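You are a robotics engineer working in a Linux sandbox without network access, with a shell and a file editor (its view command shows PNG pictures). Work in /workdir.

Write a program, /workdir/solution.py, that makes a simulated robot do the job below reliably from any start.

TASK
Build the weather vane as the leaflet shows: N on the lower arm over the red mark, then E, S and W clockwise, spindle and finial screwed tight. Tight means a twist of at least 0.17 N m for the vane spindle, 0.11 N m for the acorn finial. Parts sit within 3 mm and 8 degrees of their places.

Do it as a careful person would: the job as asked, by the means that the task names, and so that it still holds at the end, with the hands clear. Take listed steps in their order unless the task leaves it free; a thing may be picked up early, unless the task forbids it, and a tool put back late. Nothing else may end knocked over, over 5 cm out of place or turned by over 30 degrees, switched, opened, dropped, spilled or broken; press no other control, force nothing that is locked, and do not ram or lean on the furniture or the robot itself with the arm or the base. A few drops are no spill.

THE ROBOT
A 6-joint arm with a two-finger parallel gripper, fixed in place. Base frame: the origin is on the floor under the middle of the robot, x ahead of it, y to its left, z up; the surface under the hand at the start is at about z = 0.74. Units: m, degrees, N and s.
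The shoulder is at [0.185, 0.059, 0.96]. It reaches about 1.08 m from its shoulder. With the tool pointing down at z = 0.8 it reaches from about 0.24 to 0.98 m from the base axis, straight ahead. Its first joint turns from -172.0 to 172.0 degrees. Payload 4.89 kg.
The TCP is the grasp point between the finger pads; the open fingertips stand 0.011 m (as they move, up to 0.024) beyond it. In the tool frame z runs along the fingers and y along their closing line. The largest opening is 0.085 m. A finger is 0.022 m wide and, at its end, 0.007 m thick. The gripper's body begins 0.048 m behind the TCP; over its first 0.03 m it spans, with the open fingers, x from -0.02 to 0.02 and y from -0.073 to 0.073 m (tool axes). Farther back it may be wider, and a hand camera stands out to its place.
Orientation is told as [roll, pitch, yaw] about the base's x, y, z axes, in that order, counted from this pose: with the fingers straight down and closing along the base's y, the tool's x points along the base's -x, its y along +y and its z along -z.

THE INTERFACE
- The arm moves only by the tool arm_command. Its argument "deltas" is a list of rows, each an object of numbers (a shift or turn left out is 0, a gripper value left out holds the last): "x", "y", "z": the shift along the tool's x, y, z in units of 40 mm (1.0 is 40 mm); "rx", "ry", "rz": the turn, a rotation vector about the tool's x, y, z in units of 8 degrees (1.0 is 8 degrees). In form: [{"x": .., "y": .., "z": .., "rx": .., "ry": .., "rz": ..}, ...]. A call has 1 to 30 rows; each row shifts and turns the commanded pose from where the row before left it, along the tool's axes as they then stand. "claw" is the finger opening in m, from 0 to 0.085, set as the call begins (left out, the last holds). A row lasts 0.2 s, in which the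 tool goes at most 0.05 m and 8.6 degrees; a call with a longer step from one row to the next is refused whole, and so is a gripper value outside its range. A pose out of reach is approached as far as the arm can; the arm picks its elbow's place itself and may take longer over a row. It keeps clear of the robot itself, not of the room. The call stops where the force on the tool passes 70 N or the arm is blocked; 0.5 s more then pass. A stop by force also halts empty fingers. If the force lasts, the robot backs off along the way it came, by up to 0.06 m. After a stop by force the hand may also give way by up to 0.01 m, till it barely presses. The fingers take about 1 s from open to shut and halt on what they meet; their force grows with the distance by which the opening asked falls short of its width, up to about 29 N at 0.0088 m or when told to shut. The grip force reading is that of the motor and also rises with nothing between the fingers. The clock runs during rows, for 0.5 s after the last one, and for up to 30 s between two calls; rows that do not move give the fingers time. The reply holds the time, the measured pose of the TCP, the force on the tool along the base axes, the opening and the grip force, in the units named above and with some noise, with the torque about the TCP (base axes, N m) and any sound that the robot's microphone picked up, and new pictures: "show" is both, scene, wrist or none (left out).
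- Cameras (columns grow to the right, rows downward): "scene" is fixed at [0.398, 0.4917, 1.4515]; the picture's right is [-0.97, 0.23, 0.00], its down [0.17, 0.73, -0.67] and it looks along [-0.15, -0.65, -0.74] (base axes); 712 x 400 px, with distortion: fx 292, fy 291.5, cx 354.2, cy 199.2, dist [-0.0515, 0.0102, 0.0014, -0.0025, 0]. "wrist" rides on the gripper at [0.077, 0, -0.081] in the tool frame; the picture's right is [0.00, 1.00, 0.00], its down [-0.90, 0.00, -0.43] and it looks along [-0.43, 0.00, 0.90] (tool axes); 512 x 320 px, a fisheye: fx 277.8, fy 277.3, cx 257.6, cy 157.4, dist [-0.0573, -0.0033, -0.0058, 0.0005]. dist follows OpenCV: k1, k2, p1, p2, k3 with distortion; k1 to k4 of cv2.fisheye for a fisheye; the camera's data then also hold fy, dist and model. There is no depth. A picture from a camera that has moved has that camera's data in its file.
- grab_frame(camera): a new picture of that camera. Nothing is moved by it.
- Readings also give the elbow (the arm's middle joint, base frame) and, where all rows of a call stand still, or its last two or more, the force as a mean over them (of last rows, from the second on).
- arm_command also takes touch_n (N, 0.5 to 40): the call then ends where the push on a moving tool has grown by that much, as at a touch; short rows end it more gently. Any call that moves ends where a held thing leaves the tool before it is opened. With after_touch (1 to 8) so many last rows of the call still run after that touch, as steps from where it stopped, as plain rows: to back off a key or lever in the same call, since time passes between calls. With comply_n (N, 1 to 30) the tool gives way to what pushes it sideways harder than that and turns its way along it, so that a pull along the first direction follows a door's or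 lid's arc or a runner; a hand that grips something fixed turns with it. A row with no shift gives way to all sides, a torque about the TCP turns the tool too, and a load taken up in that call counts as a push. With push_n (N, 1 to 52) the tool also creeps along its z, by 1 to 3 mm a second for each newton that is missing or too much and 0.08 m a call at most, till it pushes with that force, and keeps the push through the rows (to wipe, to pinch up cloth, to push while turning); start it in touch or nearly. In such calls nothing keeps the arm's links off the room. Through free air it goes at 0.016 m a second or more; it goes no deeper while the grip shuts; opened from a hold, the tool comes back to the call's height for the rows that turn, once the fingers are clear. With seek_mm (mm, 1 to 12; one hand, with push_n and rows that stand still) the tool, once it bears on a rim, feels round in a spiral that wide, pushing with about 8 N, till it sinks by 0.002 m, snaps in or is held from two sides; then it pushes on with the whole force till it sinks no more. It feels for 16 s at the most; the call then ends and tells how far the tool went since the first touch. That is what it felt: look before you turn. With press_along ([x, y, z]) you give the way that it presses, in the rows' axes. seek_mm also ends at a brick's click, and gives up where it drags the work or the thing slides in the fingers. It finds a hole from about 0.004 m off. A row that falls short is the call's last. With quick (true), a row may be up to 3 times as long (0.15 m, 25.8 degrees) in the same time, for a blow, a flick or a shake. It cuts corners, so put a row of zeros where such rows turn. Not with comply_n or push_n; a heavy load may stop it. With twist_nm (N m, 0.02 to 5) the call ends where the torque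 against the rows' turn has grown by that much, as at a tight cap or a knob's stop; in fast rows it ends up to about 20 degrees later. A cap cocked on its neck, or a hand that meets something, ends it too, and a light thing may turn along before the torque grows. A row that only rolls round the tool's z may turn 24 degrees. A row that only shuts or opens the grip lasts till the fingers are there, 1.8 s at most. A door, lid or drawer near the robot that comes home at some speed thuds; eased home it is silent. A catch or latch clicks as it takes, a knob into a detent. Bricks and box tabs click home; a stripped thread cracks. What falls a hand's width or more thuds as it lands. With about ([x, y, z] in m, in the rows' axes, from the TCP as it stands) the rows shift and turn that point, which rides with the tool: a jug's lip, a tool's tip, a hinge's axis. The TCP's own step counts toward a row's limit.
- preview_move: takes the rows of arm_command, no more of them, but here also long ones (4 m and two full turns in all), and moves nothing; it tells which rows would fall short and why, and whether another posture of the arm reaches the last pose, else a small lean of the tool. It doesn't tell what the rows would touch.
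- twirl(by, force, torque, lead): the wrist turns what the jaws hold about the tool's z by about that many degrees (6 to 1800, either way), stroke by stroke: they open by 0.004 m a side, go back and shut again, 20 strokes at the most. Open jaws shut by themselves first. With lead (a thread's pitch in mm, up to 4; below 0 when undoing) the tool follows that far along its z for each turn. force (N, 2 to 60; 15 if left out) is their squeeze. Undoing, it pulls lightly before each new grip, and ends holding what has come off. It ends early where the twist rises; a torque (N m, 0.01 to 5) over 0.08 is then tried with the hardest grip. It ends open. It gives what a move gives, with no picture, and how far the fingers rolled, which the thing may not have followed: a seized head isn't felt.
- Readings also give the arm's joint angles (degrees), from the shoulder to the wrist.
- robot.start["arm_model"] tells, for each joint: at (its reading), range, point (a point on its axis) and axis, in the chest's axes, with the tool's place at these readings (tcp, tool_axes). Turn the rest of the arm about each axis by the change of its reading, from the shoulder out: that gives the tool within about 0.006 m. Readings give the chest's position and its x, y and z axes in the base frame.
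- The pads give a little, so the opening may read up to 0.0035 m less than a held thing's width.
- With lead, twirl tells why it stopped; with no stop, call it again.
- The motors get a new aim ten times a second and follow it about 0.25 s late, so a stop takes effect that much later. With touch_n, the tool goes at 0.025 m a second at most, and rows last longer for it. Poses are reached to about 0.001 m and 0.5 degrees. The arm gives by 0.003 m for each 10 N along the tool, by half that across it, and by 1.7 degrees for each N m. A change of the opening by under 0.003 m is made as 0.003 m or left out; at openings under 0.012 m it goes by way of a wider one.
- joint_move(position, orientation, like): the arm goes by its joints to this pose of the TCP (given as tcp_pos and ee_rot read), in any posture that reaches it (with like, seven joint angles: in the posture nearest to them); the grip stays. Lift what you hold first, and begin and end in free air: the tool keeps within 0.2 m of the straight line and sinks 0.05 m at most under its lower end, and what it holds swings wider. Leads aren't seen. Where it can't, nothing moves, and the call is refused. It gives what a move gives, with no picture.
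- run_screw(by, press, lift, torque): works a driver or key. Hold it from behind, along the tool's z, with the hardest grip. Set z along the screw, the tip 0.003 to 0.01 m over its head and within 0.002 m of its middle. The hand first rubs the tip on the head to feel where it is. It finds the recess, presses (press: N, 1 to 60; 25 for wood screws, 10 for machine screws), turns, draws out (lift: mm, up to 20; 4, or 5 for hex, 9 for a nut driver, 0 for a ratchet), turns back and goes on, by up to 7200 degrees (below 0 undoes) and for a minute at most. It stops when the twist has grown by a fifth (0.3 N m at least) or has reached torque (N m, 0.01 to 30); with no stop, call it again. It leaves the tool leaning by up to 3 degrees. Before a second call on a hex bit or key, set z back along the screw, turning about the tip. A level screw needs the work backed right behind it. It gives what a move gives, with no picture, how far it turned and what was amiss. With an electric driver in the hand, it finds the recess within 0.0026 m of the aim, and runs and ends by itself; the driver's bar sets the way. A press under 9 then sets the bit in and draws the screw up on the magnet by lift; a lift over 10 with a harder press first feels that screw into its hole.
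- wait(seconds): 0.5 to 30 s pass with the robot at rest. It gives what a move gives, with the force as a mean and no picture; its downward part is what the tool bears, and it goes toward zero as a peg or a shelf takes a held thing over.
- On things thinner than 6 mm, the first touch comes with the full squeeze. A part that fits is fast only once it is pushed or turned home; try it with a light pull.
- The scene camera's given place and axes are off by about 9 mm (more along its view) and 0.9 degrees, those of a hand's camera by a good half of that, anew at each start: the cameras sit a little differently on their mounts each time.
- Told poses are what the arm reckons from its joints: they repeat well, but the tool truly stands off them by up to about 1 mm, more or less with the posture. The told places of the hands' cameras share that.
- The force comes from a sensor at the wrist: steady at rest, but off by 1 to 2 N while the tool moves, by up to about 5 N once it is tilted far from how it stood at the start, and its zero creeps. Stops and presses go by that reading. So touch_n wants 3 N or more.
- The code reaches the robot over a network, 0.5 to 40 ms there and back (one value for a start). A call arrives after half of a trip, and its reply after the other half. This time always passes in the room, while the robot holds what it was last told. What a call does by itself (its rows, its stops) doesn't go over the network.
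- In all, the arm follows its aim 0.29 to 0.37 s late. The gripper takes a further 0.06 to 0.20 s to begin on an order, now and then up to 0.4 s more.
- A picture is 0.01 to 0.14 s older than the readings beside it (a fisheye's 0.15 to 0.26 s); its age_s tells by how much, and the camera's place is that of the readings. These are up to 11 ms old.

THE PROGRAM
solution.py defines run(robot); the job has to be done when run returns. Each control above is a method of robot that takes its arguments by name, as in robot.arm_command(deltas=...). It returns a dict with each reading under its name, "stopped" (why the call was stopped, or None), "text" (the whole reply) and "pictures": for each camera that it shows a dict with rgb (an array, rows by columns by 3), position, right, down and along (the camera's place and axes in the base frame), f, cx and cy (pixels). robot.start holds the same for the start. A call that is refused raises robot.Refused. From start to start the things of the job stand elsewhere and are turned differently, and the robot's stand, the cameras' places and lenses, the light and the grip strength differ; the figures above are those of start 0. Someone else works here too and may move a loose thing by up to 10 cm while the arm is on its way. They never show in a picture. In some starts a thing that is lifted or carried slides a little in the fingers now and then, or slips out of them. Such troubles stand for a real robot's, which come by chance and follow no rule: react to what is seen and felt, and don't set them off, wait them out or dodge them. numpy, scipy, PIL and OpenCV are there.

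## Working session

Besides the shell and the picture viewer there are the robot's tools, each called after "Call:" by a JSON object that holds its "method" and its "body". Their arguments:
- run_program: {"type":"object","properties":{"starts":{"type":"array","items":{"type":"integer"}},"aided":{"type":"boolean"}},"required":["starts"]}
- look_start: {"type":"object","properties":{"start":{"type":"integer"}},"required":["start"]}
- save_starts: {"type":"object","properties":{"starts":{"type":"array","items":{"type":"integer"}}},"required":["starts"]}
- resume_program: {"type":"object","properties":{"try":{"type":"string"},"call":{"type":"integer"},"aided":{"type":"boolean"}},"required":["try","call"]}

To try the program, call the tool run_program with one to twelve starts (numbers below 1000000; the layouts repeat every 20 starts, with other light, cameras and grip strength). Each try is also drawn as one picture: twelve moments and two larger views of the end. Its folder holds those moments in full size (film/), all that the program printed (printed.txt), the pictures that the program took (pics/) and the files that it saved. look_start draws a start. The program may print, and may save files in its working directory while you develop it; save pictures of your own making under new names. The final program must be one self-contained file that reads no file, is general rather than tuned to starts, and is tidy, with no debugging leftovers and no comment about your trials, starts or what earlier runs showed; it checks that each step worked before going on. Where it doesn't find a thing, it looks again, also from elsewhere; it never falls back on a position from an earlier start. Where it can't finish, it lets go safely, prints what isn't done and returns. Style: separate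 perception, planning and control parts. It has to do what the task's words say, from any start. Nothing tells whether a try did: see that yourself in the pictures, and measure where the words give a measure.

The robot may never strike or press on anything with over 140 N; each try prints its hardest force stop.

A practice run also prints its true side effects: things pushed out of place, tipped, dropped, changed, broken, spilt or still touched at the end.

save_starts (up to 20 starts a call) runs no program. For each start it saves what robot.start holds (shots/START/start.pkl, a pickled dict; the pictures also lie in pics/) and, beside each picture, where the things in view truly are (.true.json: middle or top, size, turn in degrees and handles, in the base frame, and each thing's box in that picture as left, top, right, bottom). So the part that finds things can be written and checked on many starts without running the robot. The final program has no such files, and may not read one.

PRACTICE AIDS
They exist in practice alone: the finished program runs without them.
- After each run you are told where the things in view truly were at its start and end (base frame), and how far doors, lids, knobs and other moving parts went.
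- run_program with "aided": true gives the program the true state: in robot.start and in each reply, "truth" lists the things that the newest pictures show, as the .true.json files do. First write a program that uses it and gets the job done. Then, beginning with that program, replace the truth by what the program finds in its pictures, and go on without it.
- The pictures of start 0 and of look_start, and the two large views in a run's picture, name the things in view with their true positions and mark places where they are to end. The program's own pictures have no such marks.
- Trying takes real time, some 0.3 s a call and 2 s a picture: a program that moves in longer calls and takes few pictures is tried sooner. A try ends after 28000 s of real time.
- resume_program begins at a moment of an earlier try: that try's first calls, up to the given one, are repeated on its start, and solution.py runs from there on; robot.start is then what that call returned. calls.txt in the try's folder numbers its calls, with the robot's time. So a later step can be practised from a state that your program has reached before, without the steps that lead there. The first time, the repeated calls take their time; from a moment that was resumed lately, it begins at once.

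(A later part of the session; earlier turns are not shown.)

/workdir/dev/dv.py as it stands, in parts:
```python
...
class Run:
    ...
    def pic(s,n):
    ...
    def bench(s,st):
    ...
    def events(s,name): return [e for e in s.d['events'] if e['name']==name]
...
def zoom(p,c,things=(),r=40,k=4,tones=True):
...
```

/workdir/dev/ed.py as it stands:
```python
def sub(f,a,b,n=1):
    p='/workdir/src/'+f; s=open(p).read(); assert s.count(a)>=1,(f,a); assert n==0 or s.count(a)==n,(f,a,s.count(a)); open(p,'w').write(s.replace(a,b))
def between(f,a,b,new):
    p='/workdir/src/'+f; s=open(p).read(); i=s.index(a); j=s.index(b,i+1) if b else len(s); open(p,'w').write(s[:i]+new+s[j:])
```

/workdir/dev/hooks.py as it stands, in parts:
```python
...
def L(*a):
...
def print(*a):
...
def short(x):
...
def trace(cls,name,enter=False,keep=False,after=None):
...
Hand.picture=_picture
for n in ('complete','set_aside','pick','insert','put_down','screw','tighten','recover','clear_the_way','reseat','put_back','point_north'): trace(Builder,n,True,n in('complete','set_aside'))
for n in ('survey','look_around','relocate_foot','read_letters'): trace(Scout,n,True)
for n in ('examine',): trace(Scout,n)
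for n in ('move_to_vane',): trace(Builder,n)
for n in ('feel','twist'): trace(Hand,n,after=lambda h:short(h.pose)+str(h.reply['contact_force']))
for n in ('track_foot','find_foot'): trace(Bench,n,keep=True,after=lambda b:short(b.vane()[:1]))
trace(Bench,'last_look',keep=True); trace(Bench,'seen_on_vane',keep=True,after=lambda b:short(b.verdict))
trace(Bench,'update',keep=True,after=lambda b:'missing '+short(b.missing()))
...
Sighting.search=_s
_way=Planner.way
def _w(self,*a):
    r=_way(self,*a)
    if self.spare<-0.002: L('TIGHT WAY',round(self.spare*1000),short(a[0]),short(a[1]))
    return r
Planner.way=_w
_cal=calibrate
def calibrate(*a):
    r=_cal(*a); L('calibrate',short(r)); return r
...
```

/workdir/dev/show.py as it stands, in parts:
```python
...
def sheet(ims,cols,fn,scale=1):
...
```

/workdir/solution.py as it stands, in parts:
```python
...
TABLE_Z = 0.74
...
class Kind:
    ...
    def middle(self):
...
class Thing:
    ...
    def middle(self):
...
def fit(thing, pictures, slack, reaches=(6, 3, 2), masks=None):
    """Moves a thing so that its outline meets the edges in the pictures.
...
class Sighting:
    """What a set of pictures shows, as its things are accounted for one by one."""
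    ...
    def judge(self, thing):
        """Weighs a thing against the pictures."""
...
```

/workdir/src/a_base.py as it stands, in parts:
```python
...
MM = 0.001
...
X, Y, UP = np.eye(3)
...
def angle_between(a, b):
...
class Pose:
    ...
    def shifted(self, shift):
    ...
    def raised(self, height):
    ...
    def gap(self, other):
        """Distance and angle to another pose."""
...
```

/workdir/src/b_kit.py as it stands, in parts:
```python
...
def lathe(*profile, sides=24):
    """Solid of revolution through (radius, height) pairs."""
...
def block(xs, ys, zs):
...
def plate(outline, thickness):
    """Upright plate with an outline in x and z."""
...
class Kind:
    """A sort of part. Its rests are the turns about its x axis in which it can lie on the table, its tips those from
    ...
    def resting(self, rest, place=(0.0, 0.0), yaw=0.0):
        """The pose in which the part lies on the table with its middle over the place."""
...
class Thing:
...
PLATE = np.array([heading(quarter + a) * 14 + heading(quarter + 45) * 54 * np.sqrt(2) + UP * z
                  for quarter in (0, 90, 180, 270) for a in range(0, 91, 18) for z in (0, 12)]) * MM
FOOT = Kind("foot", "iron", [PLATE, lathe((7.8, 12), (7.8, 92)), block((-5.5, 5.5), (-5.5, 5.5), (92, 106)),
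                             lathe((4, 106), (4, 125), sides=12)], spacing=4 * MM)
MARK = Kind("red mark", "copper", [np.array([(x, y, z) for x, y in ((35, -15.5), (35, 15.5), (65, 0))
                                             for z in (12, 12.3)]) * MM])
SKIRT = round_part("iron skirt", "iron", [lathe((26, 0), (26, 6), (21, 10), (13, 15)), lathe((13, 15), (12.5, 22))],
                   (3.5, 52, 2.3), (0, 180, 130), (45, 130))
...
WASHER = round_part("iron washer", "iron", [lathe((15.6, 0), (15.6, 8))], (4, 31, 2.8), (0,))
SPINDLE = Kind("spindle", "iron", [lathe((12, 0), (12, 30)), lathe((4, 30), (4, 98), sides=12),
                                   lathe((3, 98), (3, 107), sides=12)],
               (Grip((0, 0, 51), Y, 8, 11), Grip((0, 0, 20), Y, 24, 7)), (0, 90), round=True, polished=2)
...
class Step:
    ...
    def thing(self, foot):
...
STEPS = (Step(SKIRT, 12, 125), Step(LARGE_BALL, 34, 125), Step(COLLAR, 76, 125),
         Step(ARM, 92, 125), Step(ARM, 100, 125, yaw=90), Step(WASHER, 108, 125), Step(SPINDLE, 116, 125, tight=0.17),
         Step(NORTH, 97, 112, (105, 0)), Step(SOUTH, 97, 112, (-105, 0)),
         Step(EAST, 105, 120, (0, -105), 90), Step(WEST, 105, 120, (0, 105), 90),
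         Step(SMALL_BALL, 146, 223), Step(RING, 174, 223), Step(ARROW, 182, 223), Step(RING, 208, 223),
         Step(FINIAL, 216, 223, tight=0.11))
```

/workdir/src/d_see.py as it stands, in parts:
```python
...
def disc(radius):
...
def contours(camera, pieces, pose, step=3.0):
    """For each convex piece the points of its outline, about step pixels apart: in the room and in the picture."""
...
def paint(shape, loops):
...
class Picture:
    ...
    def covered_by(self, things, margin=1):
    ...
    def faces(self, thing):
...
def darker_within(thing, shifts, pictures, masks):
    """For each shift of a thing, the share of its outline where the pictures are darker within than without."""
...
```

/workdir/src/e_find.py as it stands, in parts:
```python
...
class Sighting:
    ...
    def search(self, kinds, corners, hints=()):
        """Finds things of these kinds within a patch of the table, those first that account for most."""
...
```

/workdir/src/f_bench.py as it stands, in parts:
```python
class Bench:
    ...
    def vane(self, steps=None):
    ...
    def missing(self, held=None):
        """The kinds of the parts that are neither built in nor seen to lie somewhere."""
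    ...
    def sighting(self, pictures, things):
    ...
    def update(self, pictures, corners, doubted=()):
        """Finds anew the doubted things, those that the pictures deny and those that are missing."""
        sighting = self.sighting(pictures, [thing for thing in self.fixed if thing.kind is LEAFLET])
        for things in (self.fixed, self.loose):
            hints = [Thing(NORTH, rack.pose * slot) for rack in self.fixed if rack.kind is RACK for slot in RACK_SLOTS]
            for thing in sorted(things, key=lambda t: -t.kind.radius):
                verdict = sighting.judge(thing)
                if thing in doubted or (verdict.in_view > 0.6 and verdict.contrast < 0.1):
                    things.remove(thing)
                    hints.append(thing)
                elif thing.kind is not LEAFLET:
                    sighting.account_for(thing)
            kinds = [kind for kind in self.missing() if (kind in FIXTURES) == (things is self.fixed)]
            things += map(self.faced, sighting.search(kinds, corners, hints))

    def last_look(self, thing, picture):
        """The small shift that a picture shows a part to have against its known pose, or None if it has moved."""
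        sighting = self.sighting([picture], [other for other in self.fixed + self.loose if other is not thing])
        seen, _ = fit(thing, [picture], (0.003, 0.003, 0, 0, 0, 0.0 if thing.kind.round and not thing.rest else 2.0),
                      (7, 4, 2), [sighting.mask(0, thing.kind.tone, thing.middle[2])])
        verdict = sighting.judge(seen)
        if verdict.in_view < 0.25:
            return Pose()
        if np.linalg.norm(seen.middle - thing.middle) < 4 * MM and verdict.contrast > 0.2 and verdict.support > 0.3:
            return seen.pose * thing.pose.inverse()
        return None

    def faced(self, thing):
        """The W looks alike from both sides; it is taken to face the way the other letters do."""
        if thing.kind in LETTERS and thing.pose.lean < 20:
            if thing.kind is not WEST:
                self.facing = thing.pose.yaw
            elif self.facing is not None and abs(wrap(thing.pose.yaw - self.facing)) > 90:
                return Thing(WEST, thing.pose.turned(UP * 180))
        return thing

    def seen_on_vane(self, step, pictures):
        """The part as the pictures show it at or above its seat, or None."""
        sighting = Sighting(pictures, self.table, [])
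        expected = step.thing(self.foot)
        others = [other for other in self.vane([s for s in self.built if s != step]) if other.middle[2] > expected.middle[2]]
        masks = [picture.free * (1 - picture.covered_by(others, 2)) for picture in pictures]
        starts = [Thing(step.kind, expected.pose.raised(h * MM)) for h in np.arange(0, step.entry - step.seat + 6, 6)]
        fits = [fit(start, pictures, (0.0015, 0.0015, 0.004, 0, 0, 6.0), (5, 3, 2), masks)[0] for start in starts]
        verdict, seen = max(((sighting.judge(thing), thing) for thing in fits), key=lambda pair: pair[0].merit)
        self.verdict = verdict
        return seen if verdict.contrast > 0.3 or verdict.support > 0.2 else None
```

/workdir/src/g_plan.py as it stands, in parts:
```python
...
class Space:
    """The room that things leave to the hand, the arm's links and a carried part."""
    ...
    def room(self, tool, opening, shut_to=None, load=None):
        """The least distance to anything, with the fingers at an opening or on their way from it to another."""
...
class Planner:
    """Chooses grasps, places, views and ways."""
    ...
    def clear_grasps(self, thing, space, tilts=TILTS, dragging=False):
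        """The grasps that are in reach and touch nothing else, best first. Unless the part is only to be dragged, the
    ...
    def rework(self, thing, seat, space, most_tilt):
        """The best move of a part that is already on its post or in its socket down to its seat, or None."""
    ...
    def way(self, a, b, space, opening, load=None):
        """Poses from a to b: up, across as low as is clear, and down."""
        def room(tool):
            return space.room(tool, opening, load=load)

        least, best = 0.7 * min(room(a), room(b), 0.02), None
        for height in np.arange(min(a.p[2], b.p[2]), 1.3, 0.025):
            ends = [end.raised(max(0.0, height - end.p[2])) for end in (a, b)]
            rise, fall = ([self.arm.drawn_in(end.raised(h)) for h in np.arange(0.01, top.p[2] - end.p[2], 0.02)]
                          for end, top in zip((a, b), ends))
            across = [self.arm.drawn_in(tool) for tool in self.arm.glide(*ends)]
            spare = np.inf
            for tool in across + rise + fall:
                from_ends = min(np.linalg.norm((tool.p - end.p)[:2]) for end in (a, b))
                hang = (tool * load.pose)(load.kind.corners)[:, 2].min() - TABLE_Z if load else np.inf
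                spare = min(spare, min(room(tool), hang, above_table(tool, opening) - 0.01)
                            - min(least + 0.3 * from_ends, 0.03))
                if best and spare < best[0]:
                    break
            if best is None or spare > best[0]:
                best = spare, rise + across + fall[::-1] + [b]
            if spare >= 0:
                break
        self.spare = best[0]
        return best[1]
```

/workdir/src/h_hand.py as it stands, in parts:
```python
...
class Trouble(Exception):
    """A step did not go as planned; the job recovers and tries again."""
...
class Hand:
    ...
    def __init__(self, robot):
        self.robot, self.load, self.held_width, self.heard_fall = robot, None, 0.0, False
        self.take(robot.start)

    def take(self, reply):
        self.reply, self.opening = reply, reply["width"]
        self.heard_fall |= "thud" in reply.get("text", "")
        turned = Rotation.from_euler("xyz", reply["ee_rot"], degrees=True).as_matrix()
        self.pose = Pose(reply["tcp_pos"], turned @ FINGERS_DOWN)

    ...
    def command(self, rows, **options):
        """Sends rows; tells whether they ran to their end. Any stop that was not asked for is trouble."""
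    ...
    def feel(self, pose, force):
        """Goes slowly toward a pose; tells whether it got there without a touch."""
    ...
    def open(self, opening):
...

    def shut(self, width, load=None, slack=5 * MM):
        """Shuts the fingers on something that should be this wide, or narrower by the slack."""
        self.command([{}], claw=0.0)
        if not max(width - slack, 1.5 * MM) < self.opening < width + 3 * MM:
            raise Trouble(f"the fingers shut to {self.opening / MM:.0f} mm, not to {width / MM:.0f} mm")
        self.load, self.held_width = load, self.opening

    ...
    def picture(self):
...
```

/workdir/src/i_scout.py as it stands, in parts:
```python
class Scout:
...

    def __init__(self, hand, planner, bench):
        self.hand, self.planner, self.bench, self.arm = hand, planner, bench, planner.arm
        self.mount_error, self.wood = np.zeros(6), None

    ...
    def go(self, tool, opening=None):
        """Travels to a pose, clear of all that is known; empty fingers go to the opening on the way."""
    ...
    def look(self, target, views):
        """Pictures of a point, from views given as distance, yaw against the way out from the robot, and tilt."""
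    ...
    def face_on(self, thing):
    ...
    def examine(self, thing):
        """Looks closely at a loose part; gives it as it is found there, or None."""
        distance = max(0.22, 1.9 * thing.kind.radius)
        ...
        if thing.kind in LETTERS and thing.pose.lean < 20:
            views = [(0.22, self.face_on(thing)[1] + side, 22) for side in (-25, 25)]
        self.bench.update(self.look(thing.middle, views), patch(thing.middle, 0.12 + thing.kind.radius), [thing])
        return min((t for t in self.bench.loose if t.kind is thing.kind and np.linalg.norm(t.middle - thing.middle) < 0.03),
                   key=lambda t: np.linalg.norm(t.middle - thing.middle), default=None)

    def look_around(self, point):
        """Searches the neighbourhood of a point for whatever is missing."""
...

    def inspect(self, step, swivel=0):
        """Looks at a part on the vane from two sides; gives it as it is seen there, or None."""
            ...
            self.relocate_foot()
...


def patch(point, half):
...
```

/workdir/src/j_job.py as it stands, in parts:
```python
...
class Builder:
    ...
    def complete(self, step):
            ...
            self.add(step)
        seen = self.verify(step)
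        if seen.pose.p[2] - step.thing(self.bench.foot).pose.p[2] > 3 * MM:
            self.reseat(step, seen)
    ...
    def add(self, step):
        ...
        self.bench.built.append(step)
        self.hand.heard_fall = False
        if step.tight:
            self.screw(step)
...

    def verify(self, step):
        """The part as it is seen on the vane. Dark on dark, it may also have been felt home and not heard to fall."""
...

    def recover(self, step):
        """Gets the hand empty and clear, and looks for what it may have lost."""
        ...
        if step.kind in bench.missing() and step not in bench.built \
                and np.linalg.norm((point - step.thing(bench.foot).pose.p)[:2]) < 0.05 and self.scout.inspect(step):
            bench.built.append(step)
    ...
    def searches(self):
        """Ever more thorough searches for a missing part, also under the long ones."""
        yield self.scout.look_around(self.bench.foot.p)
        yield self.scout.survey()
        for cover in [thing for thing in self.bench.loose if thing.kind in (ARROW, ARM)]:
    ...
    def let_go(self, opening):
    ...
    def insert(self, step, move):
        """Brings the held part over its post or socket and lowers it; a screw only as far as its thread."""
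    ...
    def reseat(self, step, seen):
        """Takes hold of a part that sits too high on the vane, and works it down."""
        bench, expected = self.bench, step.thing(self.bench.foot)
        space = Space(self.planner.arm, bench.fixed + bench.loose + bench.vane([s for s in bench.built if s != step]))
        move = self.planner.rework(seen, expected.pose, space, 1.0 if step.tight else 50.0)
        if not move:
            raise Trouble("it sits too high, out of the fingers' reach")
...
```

```bash
cd /workdir && export OMP_NUM_THREADS=1 && python - <<'E'
import sys; sys.path.insert(0,'dev')
from ed import *
sub('f_bench.py','''            things += map(self.faced, sighting.search(kinds, corners, hints))
''','''            things += map(self.faced, sighting.search(kinds, corners, hints))
        for kind in (SKIRT, WASHER, SPINDLE):
            if kind in self.missing():
                self.loose += self.search_plate(kind, pictures)

    def search_plate(self, kind, pictures):
        """An iron part on the foot's iron plate shows only in close, slanted views, by being darker than the plate."""
        foot = self.foot
        pictures = [p for p in pictures if p.faces(Thing(MARK, foot)) and foot.gap(p.camera.pose)[0] < 0.33
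                    and angle_between(p.camera.pose.p - foot.p, UP) > 33][:4]
        if len(pictures) < 2:
            return []
        others = [Thing(POST, foot), Thing(MARK, foot)] + self.vane()[1:] + self.loose
        masks = [p.free * (1 - p.covered_by(others, 2))
                 * cv2.erode(paint(p.shape, contours(p.camera, [PLATE[PLATE[:, 2] > 0]], foot)), disc(2)) for p in pictures]
        shifts = np.array(list(product(range(-66, 67, 2), range(-66, 67, 2), [0]))) * MM @ foot.R.T
        guesses = []
        for rest in kind.rests:
            for yaw in range(0, 360, 12 if rest % 180 else 360):
                pose = kind.resting(rest, foot.p, yaw).raised(PLATE[:, 2].max())
                scores = darker_within(Thing(kind, pose), shifts, pictures, masks)
                guesses.append((scores.max() - 0.03 * bool(rest), pose.shifted(shifts[np.argmax(scores)])))
        score, pose = max(guesses, key=lambda guess: guess[0])
        return [Thing(kind, pose)] if score > 0.27 else []
''')
sub('b_kit.py','''FOOT = Kind("foot", "iron", [PLATE, lathe((7.8, 12), (7.8, 92)), block((-5.5, 5.5), (-5.5, 5.5), (92, 106)),
                             lathe((4, 106), (4, 125), sides=12)], spacing=4 * MM)
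''','''POST = Kind("post", "iron", [lathe((7.8, 12), (7.8, 92)), block((-5.5, 5.5), (-5.5, 5.5), (92, 106)),
                             lathe((4, 106), (4, 125), sides=12)])
FOOT = Kind("foot", "iron", [PLATE, *POST.pieces], spacing=4 * MM)
''')
E
cat > dev/x14.py <<'E'
from dv import *
r=Run('019_start4'); b=r.bench(r.events('update')[-1]['state'])
for n in (91,93,95,97,99):
    p=r.pic(n); print(n,b.foot.gap(p.camera.pose)[0],angle_between(p.camera.pose.p-b.foot.p,UP))
for ns in ((91,93,95),(97,99),(91,93,95,97,99)):
    t=time.time(); o=b.search_plate(SKIRT,[r.pic(n) for n in ns]); print(ns,[(t.rest,(t.middle*1000).round()) for t in o],time.time()-t)
# all pictures that qualify
Q=[n for n in sorted(r.d['pics']) if n>88 and b.foot.gap(r.pic(n).camera.pose)[0]<.36 and r.pic(n).faces(Thing(MARK,b.foot))]
for n in Q:
    p=r.pic(n); print(n,round(b.foot.gap(p.camera.pose)[0],2),round(angle_between(p.camera.pose.p-b.foot.p,UP)),end='; ')
ims=[]
o=b.search_plate(SKIRT,[r.pic(n) for n in (97,99)])
for n in (91,95,97,99): ims+=zoom(r.pic(n),o[0].middle,o,r=50,k=3,tones=False)
sheet(ims,'x14',4)
E
cd dev && python x14.py; cat show.py
```

```text
91 0.37097314225917877 11.69064386692341
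93 0.37138543701361076 1.369490031764788
95 0.3709718148630317 11.140454739887193
97 0.268499993371009 33.94773281007326
99 0.26885622381444013 33.70056152574326
(91, 93, 95) [] 0.0004036426544189453
(97, 99) [(0, array([ 449., -345.,  763.]))] 1.886138916015625
(91, 93, 95, 97, 99) [(0, array([ 449., -345.,  763.]))] 1.8971011638641357
97 0.27 34; 99 0.27 34; 202 0.29 19; 204 0.32 32; 206 0.24 40; 226 0.25 25; 228 0.32 44; 238 0.32 32; 240 0.35 39; 246 0.29 22; 248 0.28 14; 250 0.35 39; 258 0.36 41; 260 0.3 24; 262 0.3 24; 264 0.36 41; 278 0.36 41; 306 0.33 35; 308 0.33 35; 312 0.35 39; 314 0.28 14; 316 0.29 22; 328 0.31 28; 330 0.29 20; 332 0.33 36; 346 0.36 41; import sys,pickle,cv2,numpy as np
def sheet(ims,cols,fn,scale=1):
    h=max(i.shape[0] for i in ims);w=max(i.shape[1] for i in ims)
    rows=-(-len(ims)//cols); S=np.zeros((rows*h,cols*w,3),np.uint8)
    for k,i in enumerate(ims):
        if i.ndim==2: i=np.dstack([i]*3)
        S[k//cols*h:k//cols*h+i.shape[0],k%cols*w:k%cols*w+i.shape[1]]=i
    if scale!=1: S=cv2.resize(S,None,fx=scale,fy=scale,interpolation=cv2.INTER_CUBIC if scale>1 else cv2.INTER_AREA)
    cv2.imwrite('/workdir/pics/'+fn,S[...,::-1])Traceback (most recent call last):
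  File "/workdir/dev/x14.py", line 14, in <module>
    sheet(ims,'x14',4)
    ~~~~~^^^^^^^^^^^^^
  File "/workdir/dev/show.py", line 4, in sheet
    rows=-(-len(ims)//cols); S=np.zeros((rows*h,cols*w,3),np.uint8)
           ~~~~~~~~~^^~~~~
TypeError: unsupported operand type(s) for //: 'int' and 'str'
```

```bash
cd /workdir/dev && export OMP_NUM_THREADS=1 && cat > x15.py <<'E'
from dv import *
for d in sorted(glob.glob('/workdir/runs/019*')+glob.glob('/workdir/runs/02[01]*')):
    if not os.path.exists(d+'/log.pkl'): continue
    r=Run(os.path.basename(d)); out=[]
    for e in r.events('seen_on_vane'):
        i=e['args'][0]; 
        if i not in(0,5,4): continue
        b=r.bench(e['state']); P=[r.pic(n) for n in e['args'][1]]
        if not P: continue
        step=STEPS[5 if i==4 else i]
        t=step.thing(b.foot); masks=[np.float32(p.free) for p in P]
        sh=np.array(list(product((-1,0,1),(-1,0,1),(-1,0,1))))*MM
        s=darker_within(t,sh,P,masks).max()
        seen=b.seen_on_vane(step,P)
        out.append(f"{'neg' if i==4 else step.kind.name[5:8]} {s:.2f} {'Y' if seen else 'n'}{'' if not seen else round((seen.pose.p[2]-t.pose.p[2])*1000)}(c{b.verdict.contrast:.2f} s{b.verdict.support:.2f})")
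    print(os.path.basename(d),' | '.join(out))
E
python x15.py
```

```text
019_start0 ski 0.59 Y0(c0.02 s0.38) | neg 0.30 Y-2(c0.15 s0.21) | was 0.49 Y1(c0.23 s0.26)
019_start10 ski 0.54 n(c0.01 s0.19) | ski 0.56 Y0(c0.01 s0.27) | neg 0.33 n(c0.10 s0.11) | was 0.43 Y1(c0.20 s0.24)
019_start4 ski 0.09 n(c0.10 s0.08)
019_start8 ski 0.56 Y0(c0.00 s0.25)
020_start1 ski 0.46 n(c0.00 s0.17) | ski 0.52 Y0(c0.02 s0.28) | neg 0.31 n(c0.08 s0.05) | was 0.38 n(c0.17 s0.19) | was 0.41 Y2(c0.20 s0.23)
020_start11 ski 0.46 n(c0.01 s0.15) | ski 0.52 Y0(c0.02 s0.30) | neg 0.28 n(c0.08 s0.08) | was 0.36 Y0(c0.18 s0.23)
020_start3 ski 0.53 Y0(c0.01 s0.25) | neg 0.32 n(c0.16 s0.06) | was 0.63 Y1(c0.27 s0.38)
020_start6 ski 0.49 Y0(c0.02 s0.26) | neg 0.33 n(c0.14 s0.18) | was 0.46 Y1(c0.22 s0.22)
020_start7 ski 0.54 Y0(c0.00 s0.31) | neg 0.32 n(c0.14 s0.10) | was 0.64 Y2(c0.29 s0.38)
020_start8 ski 0.52 Y0(c-0.00 s0.26) | neg 0.34 n(c0.09 s0.08) | was 0.49 Y0(c0.20 s0.30)
020_start9 ski 0.61 Y0(c-0.01 s0.28) | neg 0.31 n(c0.17 s0.09) | was 0.65 Y1(c0.29 s0.41)
021_start12 ski 0.49 Y0(c0.00 s0.20) | neg 0.29 n(c0.10 s0.14) | was 0.41 Y2(c0.22 s0.22)
021_start13 ski 0.57 Y0(c-0.00 s0.30)
021_start14 ski 0.68 Y0(c0.05 s0.49)
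021_start15 ski 0.54 n(c0.01 s0.18) | ski 0.59 Y0(c0.05 s0.31)
021_start16 ski 0.64 Y0(c0.01 s0.45) | neg 0.32 n(c0.15 s0.19) | was 0.49 Y2(c0.24 s0.25)
021_start17 ski 0.66 Y0(c0.03 s0.41) | neg 0.31 Y-2(c0.14 s0.22) | was 0.51 Y1(c0.22 s0.24)
021_start18 ski 0.43 n(c-0.01 s0.17) | ski 0.53 Y0(c0.00 s0.23) | neg 0.30 n(c0.06 s0.06) | was 0.57 Y1(c0.23 s0.26)
021_start19 ski 0.57 Y0(c0.00 s0.27) | neg 0.27 n(c0.11 s0.13) | was 0.43 Y1(c0.20 s0.24)
```

```bash
cd /workdir && cat runs/019*/log.txt runs/02[01]*/log.txt | grep seen_on_vane | python3 -c "
import sys,re,collections
D=collections.defaultdict(list)
for l in sys.stdin:
    m=re.search(r'seen_on_vane (.*?) \[.*=> (\S+).*V\(v(\S+) c(\S+) s(\S+)\)',l)
    if m: D[m[1]].append((float(m[4]),float(m[5]),m[2]=='None'))
for k,v in D.items(): print(k,' '.join(f'{c:.2f}/{s:.2f}'+'N'*n for c,s,n in sorted(v)[:9]))
"
```

```text
iron skirt -0.01/0.17N -0.01/0.28 0.00/0.17N 0.00/0.20 0.00/0.23 0.00/0.25 -0.00/0.26 0.00/0.27 -0.00/0.30
large copper ball 0.75/0.69 0.76/0.77 0.77/0.72 0.77/0.79 0.78/0.65 0.78/0.71 0.78/0.75 0.78/0.75 0.78/0.78
wide brass collar 0.55/0.45 0.55/0.50 0.55/0.54 0.55/0.58 0.55/0.59 0.55/0.68 0.56/0.58 0.56/0.59 0.56/0.60
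compass arm 0.65/0.93 0.67/0.89 0.70/0.82 0.71/0.90 0.72/0.89 0.72/0.91 0.72/0.92 0.73/0.79 0.73/0.79
iron washer 0.17/0.19N 0.18/0.23 0.19/0.30 0.20/0.24 0.20/0.24 0.21/0.23 0.22/0.22 0.22/0.22 0.22/0.24
spindle 0.46/0.15 0.46/0.17 0.46/0.24 0.47/0.16 0.47/0.18 0.49/0.17 0.49/0.19 0.49/0.21 0.49/0.21
letter N 0.00/0.04N 0.00/0.06N 0.00/0.06N -0.00/0.07N 0.68/0.75 0.73/0.86 0.74/0.85 0.75/0.85 0.75/0.86
letter S 0.73/0.82 0.75/0.78 0.76/0.83 0.77/0.86 0.78/0.83 0.79/0.82 0.79/0.84 0.81/0.81 0.82/0.83
letter E 0.67/0.74 0.67/0.85 0.69/0.82 0.70/0.77 0.70/0.81 0.71/0.74 0.71/0.77 0.71/0.81 0.73/0.77
letter W 0.74/0.88 0.75/0.81 0.75/0.87 0.77/0.87 0.78/0.88 0.79/0.87 0.80/0.84 0.80/0.86 0.80/0.86
small copper ball 0.76/0.82 0.77/0.78 0.79/0.86 0.79/0.88 0.80/0.86 0.80/0.86 0.81/0.79 0.81/0.83 0.81/0.86
small brass ring 0.60/0.82 0.60/0.84 0.60/0.85 0.60/0.85 0.62/0.71 0.62/0.76 0.62/0.82 0.64/0.82 0.64/0.83
vane arrow 0.71/0.84 0.71/0.85 0.72/0.85 0.72/0.85 0.72/0.86 0.72/0.86 0.72/0.86 0.73/0.85 0.73/0.86
acorn finial 0.68/0.76 0.69/0.74 0.70/0.84 0.72/0.74 0.72/0.78 0.74/0.83 0.75/0.81 0.75/0.83 0.76/0.70
```

```bash
cd /workdir && export OMP_NUM_THREADS=1 && python - <<'E'
import sys; sys.path.insert(0,'dev')
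from ed import *
between('f_bench.py','    def seen_on_vane(',None,'''    def seen_on_vane(self, step, pictures):
        """The part as the pictures show it at or above its seat, or None."""
        sighting, expected = Sighting(pictures, self.table, []), step.thing(self.foot)
        above = [t for t in self.vane([s for s in self.built if s != step]) if t.middle[2] > expected.middle[2]]
        masks = [picture.free * (1 - picture.covered_by(above, 2)) for picture in pictures]
        if step.kind is SKIRT:
            shifts = np.array(list(product((-MM, 0, MM), repeat=3)))
            if darker_within(expected, shifts, pictures, [picture.free for picture in pictures]).max() > 0.28:
                return expected
        starts = [Thing(step.kind, expected.pose.raised(h * MM)) for h in np.arange(0, step.entry - step.seat + 6, 6)]
        fits = [fit(start, pictures, (0.0015, 0.0015, 0.004, 0, 0, 6.0), (5, 3, 2), masks)[0] for start in starts]
        verdict, seen = max(((sighting.judge(thing), thing) for thing in fits), key=lambda pair: pair[0].merit)
        return seen if verdict.contrast > 0.3 else None
''')
sub('f_bench.py','''        pictures = [p for p in pictures if p.faces(Thing(MARK, foot)) and foot.gap(p.camera.pose)[0] < 0.33
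                    and angle_between(p.camera.pose.p - foot.p, UP) > 33][:4]
        if len(pictures) < 2:
            return []
        others = [Thing(POST, foot), Thing(MARK, foot)] + self.vane()[1:] + self.loose
        masks = [p.free * (1 - p.covered_by(others, 2))
                 * cv2.erode(paint(p.shape, contours(p.camera, [PLATE[PLATE[:, 2] > 0]], foot)), disc(2)) for p in pictures]
''','''        pictures = [p for p in pictures if foot.gap(p.camera.pose)[0] < 0.33
                    and angle_between(p.camera.pose.p - foot.p, UP) > 30
                    and angle_between(foot.p - p.camera.pose.p, p.camera.pose.R[:, 2]) < 25]
        if len(pictures) < 2 or len(pictures) > 4:
            return []
        others = [Thing(POST, foot), Thing(MARK, foot)] + self.vane()[1:] + self.loose
        tops = [cv2.erode(paint(p.shape, contours(p.camera, [PLATE[PLATE[:, 2] > 0]], foot)), disc(2)) for p in pictures]
        masks = [p.free * top * (1 - p.covered_by(others, 2)) for p, top in zip(pictures, tops)]
''')
sub('f_bench.py','if len(pictures) < 2 or len(pictures) > 4:','if len(pictures) < 2:')
sub('i_scout.py','''
    def __init__(self, hand, planner, bench):''','''    HIGH_VIEWS = ((0.36, -60, -5), (0.36, 0, -15), (0.36, 60, -5))
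    SLANTED_VIEWS = ((0.25, -80, 25), (0.25, 0, 25), (0.25, 80, 25))

    def __init__(self, hand, planner, bench):''')
sub('i_scout.py','''            views = [(0.22, self.face_on(thing)[1] + side, 22) for side in (-25, 25)]
''','''            views = [(0.22, self.face_on(thing)[1] + side, 22) for side in (-25, 25)]
        elif thing.kind.tone == "iron" and np.linalg.norm(thing.middle - self.bench.foot.p) < 0.09:
            views = self.SLANTED_VIEWS
''')
between('i_scout.py','    def look_around(','    def inspect(','''    def look_around(self, point, views=HIGH_VIEWS):
        """Searches the neighbourhood of a point for whatever is missing."""
        target = np.append(point[:2], TABLE_Z)
        self.bench.update(self.look(target, views), patch(target, 0.3))

''')
sub('j_job.py','''        yield self.scout.look_around(self.bench.foot.p)
''','''        yield self.scout.look_around(self.bench.foot.p, self.scout.SLANTED_VIEWS)
        yield self.scout.look_around(self.bench.foot.p)
''')
sub('j_job.py','''        seen = self.verify(step)
''','''        seen = self.on_vane(step)
        if not seen:
            self.bench.built.remove(step)
            raise Trouble("it is not on the vane")
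''')
sub('j_job.py','''        self.hand.heard_fall = False
''','')
between('j_job.py','    def verify(','    def recover(','''    def on_vane(self, step):
        """The part as it is found on the vane, or None. The iron washer does not show on the iron arms: it is felt."""
        if step.kind is not WASHER:
            return self.scout.inspect(step) or self.scout.inspect(step, 40)
        hand, washer = self.hand, step.thing(self.bench.foot)
        grasp = next(self.planner.clear_grasps(washer, self.space_without(step)), None)
        if not grasp:
            raise Trouble("there is no room to feel for it")
        self.scout.go(grasp.hover, grasp.width + 0.018)
        hand.feel(grasp.tool.raised(2 * MM), 5)
        found = abs(hand.close() - grasp.width) < 4 * MM
        self.let_go(grasp.width + 0.018)
        return washer if found else None

    def space_without(self, step):
        bench = self.bench
        return Space(self.planner.arm, bench.fixed + bench.loose + bench.vane([s for s in bench.built if s != step]))

''')
sub('j_job.py','''                and np.linalg.norm((point - step.thing(bench.foot).pose.p)[:2]) < 0.05 and self.scout.inspect(step):''',
'''                and np.linalg.norm((point - step.thing(bench.foot).pose.p)[:2]) < 0.05 and self.on_vane(step):''')
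sub('j_job.py','''        bench, expected = self.bench, step.thing(self.bench.foot)
        space = Space(self.planner.arm, bench.fixed + bench.loose + bench.vane([s for s in bench.built if s != step]))
        move = self.planner.rework(seen, expected.pose, space, 1.0 if step.tight else 50.0)
''','''        seat = step.thing(self.bench.foot).pose
        move = self.planner.rework(seen, seat, self.space_without(step), 1.0 if step.tight else 50.0)
''')
sub('h_hand.py','''        self.robot, self.load, self.held_width, self.heard_fall = robot, None, 0.0, False''','''        self.robot, self.load, self.held_width = robot, None, 0.0''')
sub('h_hand.py','''        self.heard_fall |= "thud" in reply.get("text", "")
''','')
sub('h_hand.py','''    def shut(self, width, load=None, slack=5 * MM):
        """Shuts the fingers on something that should be this wide, or narrower by the slack."""
        self.command([{}], claw=0.0)
        if not max(width - slack, 1.5 * MM) < self.opening < width + 3 * MM:''','''    def close(self):
        """Shuts the fingers; gives the width at which they halt."""
        self.command([{}], claw=0.0)
        return self.opening

    def shut(self, width, load=None, slack=5 * MM):
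        """Shuts the fingers on something that should be this wide, or narrower by the slack."""
        if not max(width - slack, 1.5 * MM) < self.close() < width + 3 * MM:''')
sub('g_plan.py','''        self.spare = best[0]
''','')
# hooks
p='/workdir/dev/hooks.py'; s=open(p).read()
s=s.replace(",after=lambda b:short(b.verdict))",")")
i=s.index('_way=Planner.way'); j=s.index('_cal=calibrate')
s=s[:i]+'''_way=Planner.way
def _w(self,a,b,space,opening,load=None):
    r=_way(self,a,b,space,opening,load)
    m=min(space.room(t,opening,load=load) for t in r[::2])
    if m<0.003: L('TIGHT WAY',round(m*1000,1),short(a),short(b))
    return r
Planner.way=_w
'''+s[j:]
s=s.replace("'put_back','point_north')","'put_back','point_north','drag','wrench')").replace("for n in ('move_to_vane',)","for n in ('move_to_vane','on_vane')")
s=s.replace("trace(Bench,'last_look',keep=True);","trace(Bench,'search_plate'); trace(Bench,'last_look',keep=True);")
open(p,'w').write(s)
E
cd dev; sed -i 's/sheet(ims,.x14.,4)/sheet(ims,4,"x14.png")/' x14.py; python x14.py | head -9; cd ..; ./build.sh hooks; python -m pyflakes solution.py 2>&1 | head
```

```text
91 0.37097314225917877 11.69064386692341
93 0.37138543701361076 1.369490031764788
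95 0.3709718148630317 11.140454739887193
97 0.268499993371009 33.94773281007326
99 0.26885622381444013 33.70056152574326
(91, 93, 95) [] 0.0001628398895263672
(97, 99) [(0, array([ 449., -345.,  763.]))] 1.8143901824951172
(91, 93, 95, 97, 99) [(0, array([ 449., -345.,  763.]))] 1.83331298828125
97 0.27 34; 99 0.27 34; 202 0.29 19; 204 0.32 32; 206 0.24 40; 226 0.25 25; 228 0.32 44; 238 0.32 32; 240 0.35 39; 246 0.29 22; 248 0.28 14; 250 0.35 39; 258 0.36 41; 260 0.3 24; 262 0.3 24; 264 0.36 41; 278 0.36 41; 306 0.33 35; 308 0.33 35; 312 0.35 39; 314 0.28 14; 316 0.29 22; 328 0.31 28; 330 0.29 20; 332 0.33 36; 346 0.36 41; 2223 solution.py
python3.13: No module named pyflakes
```

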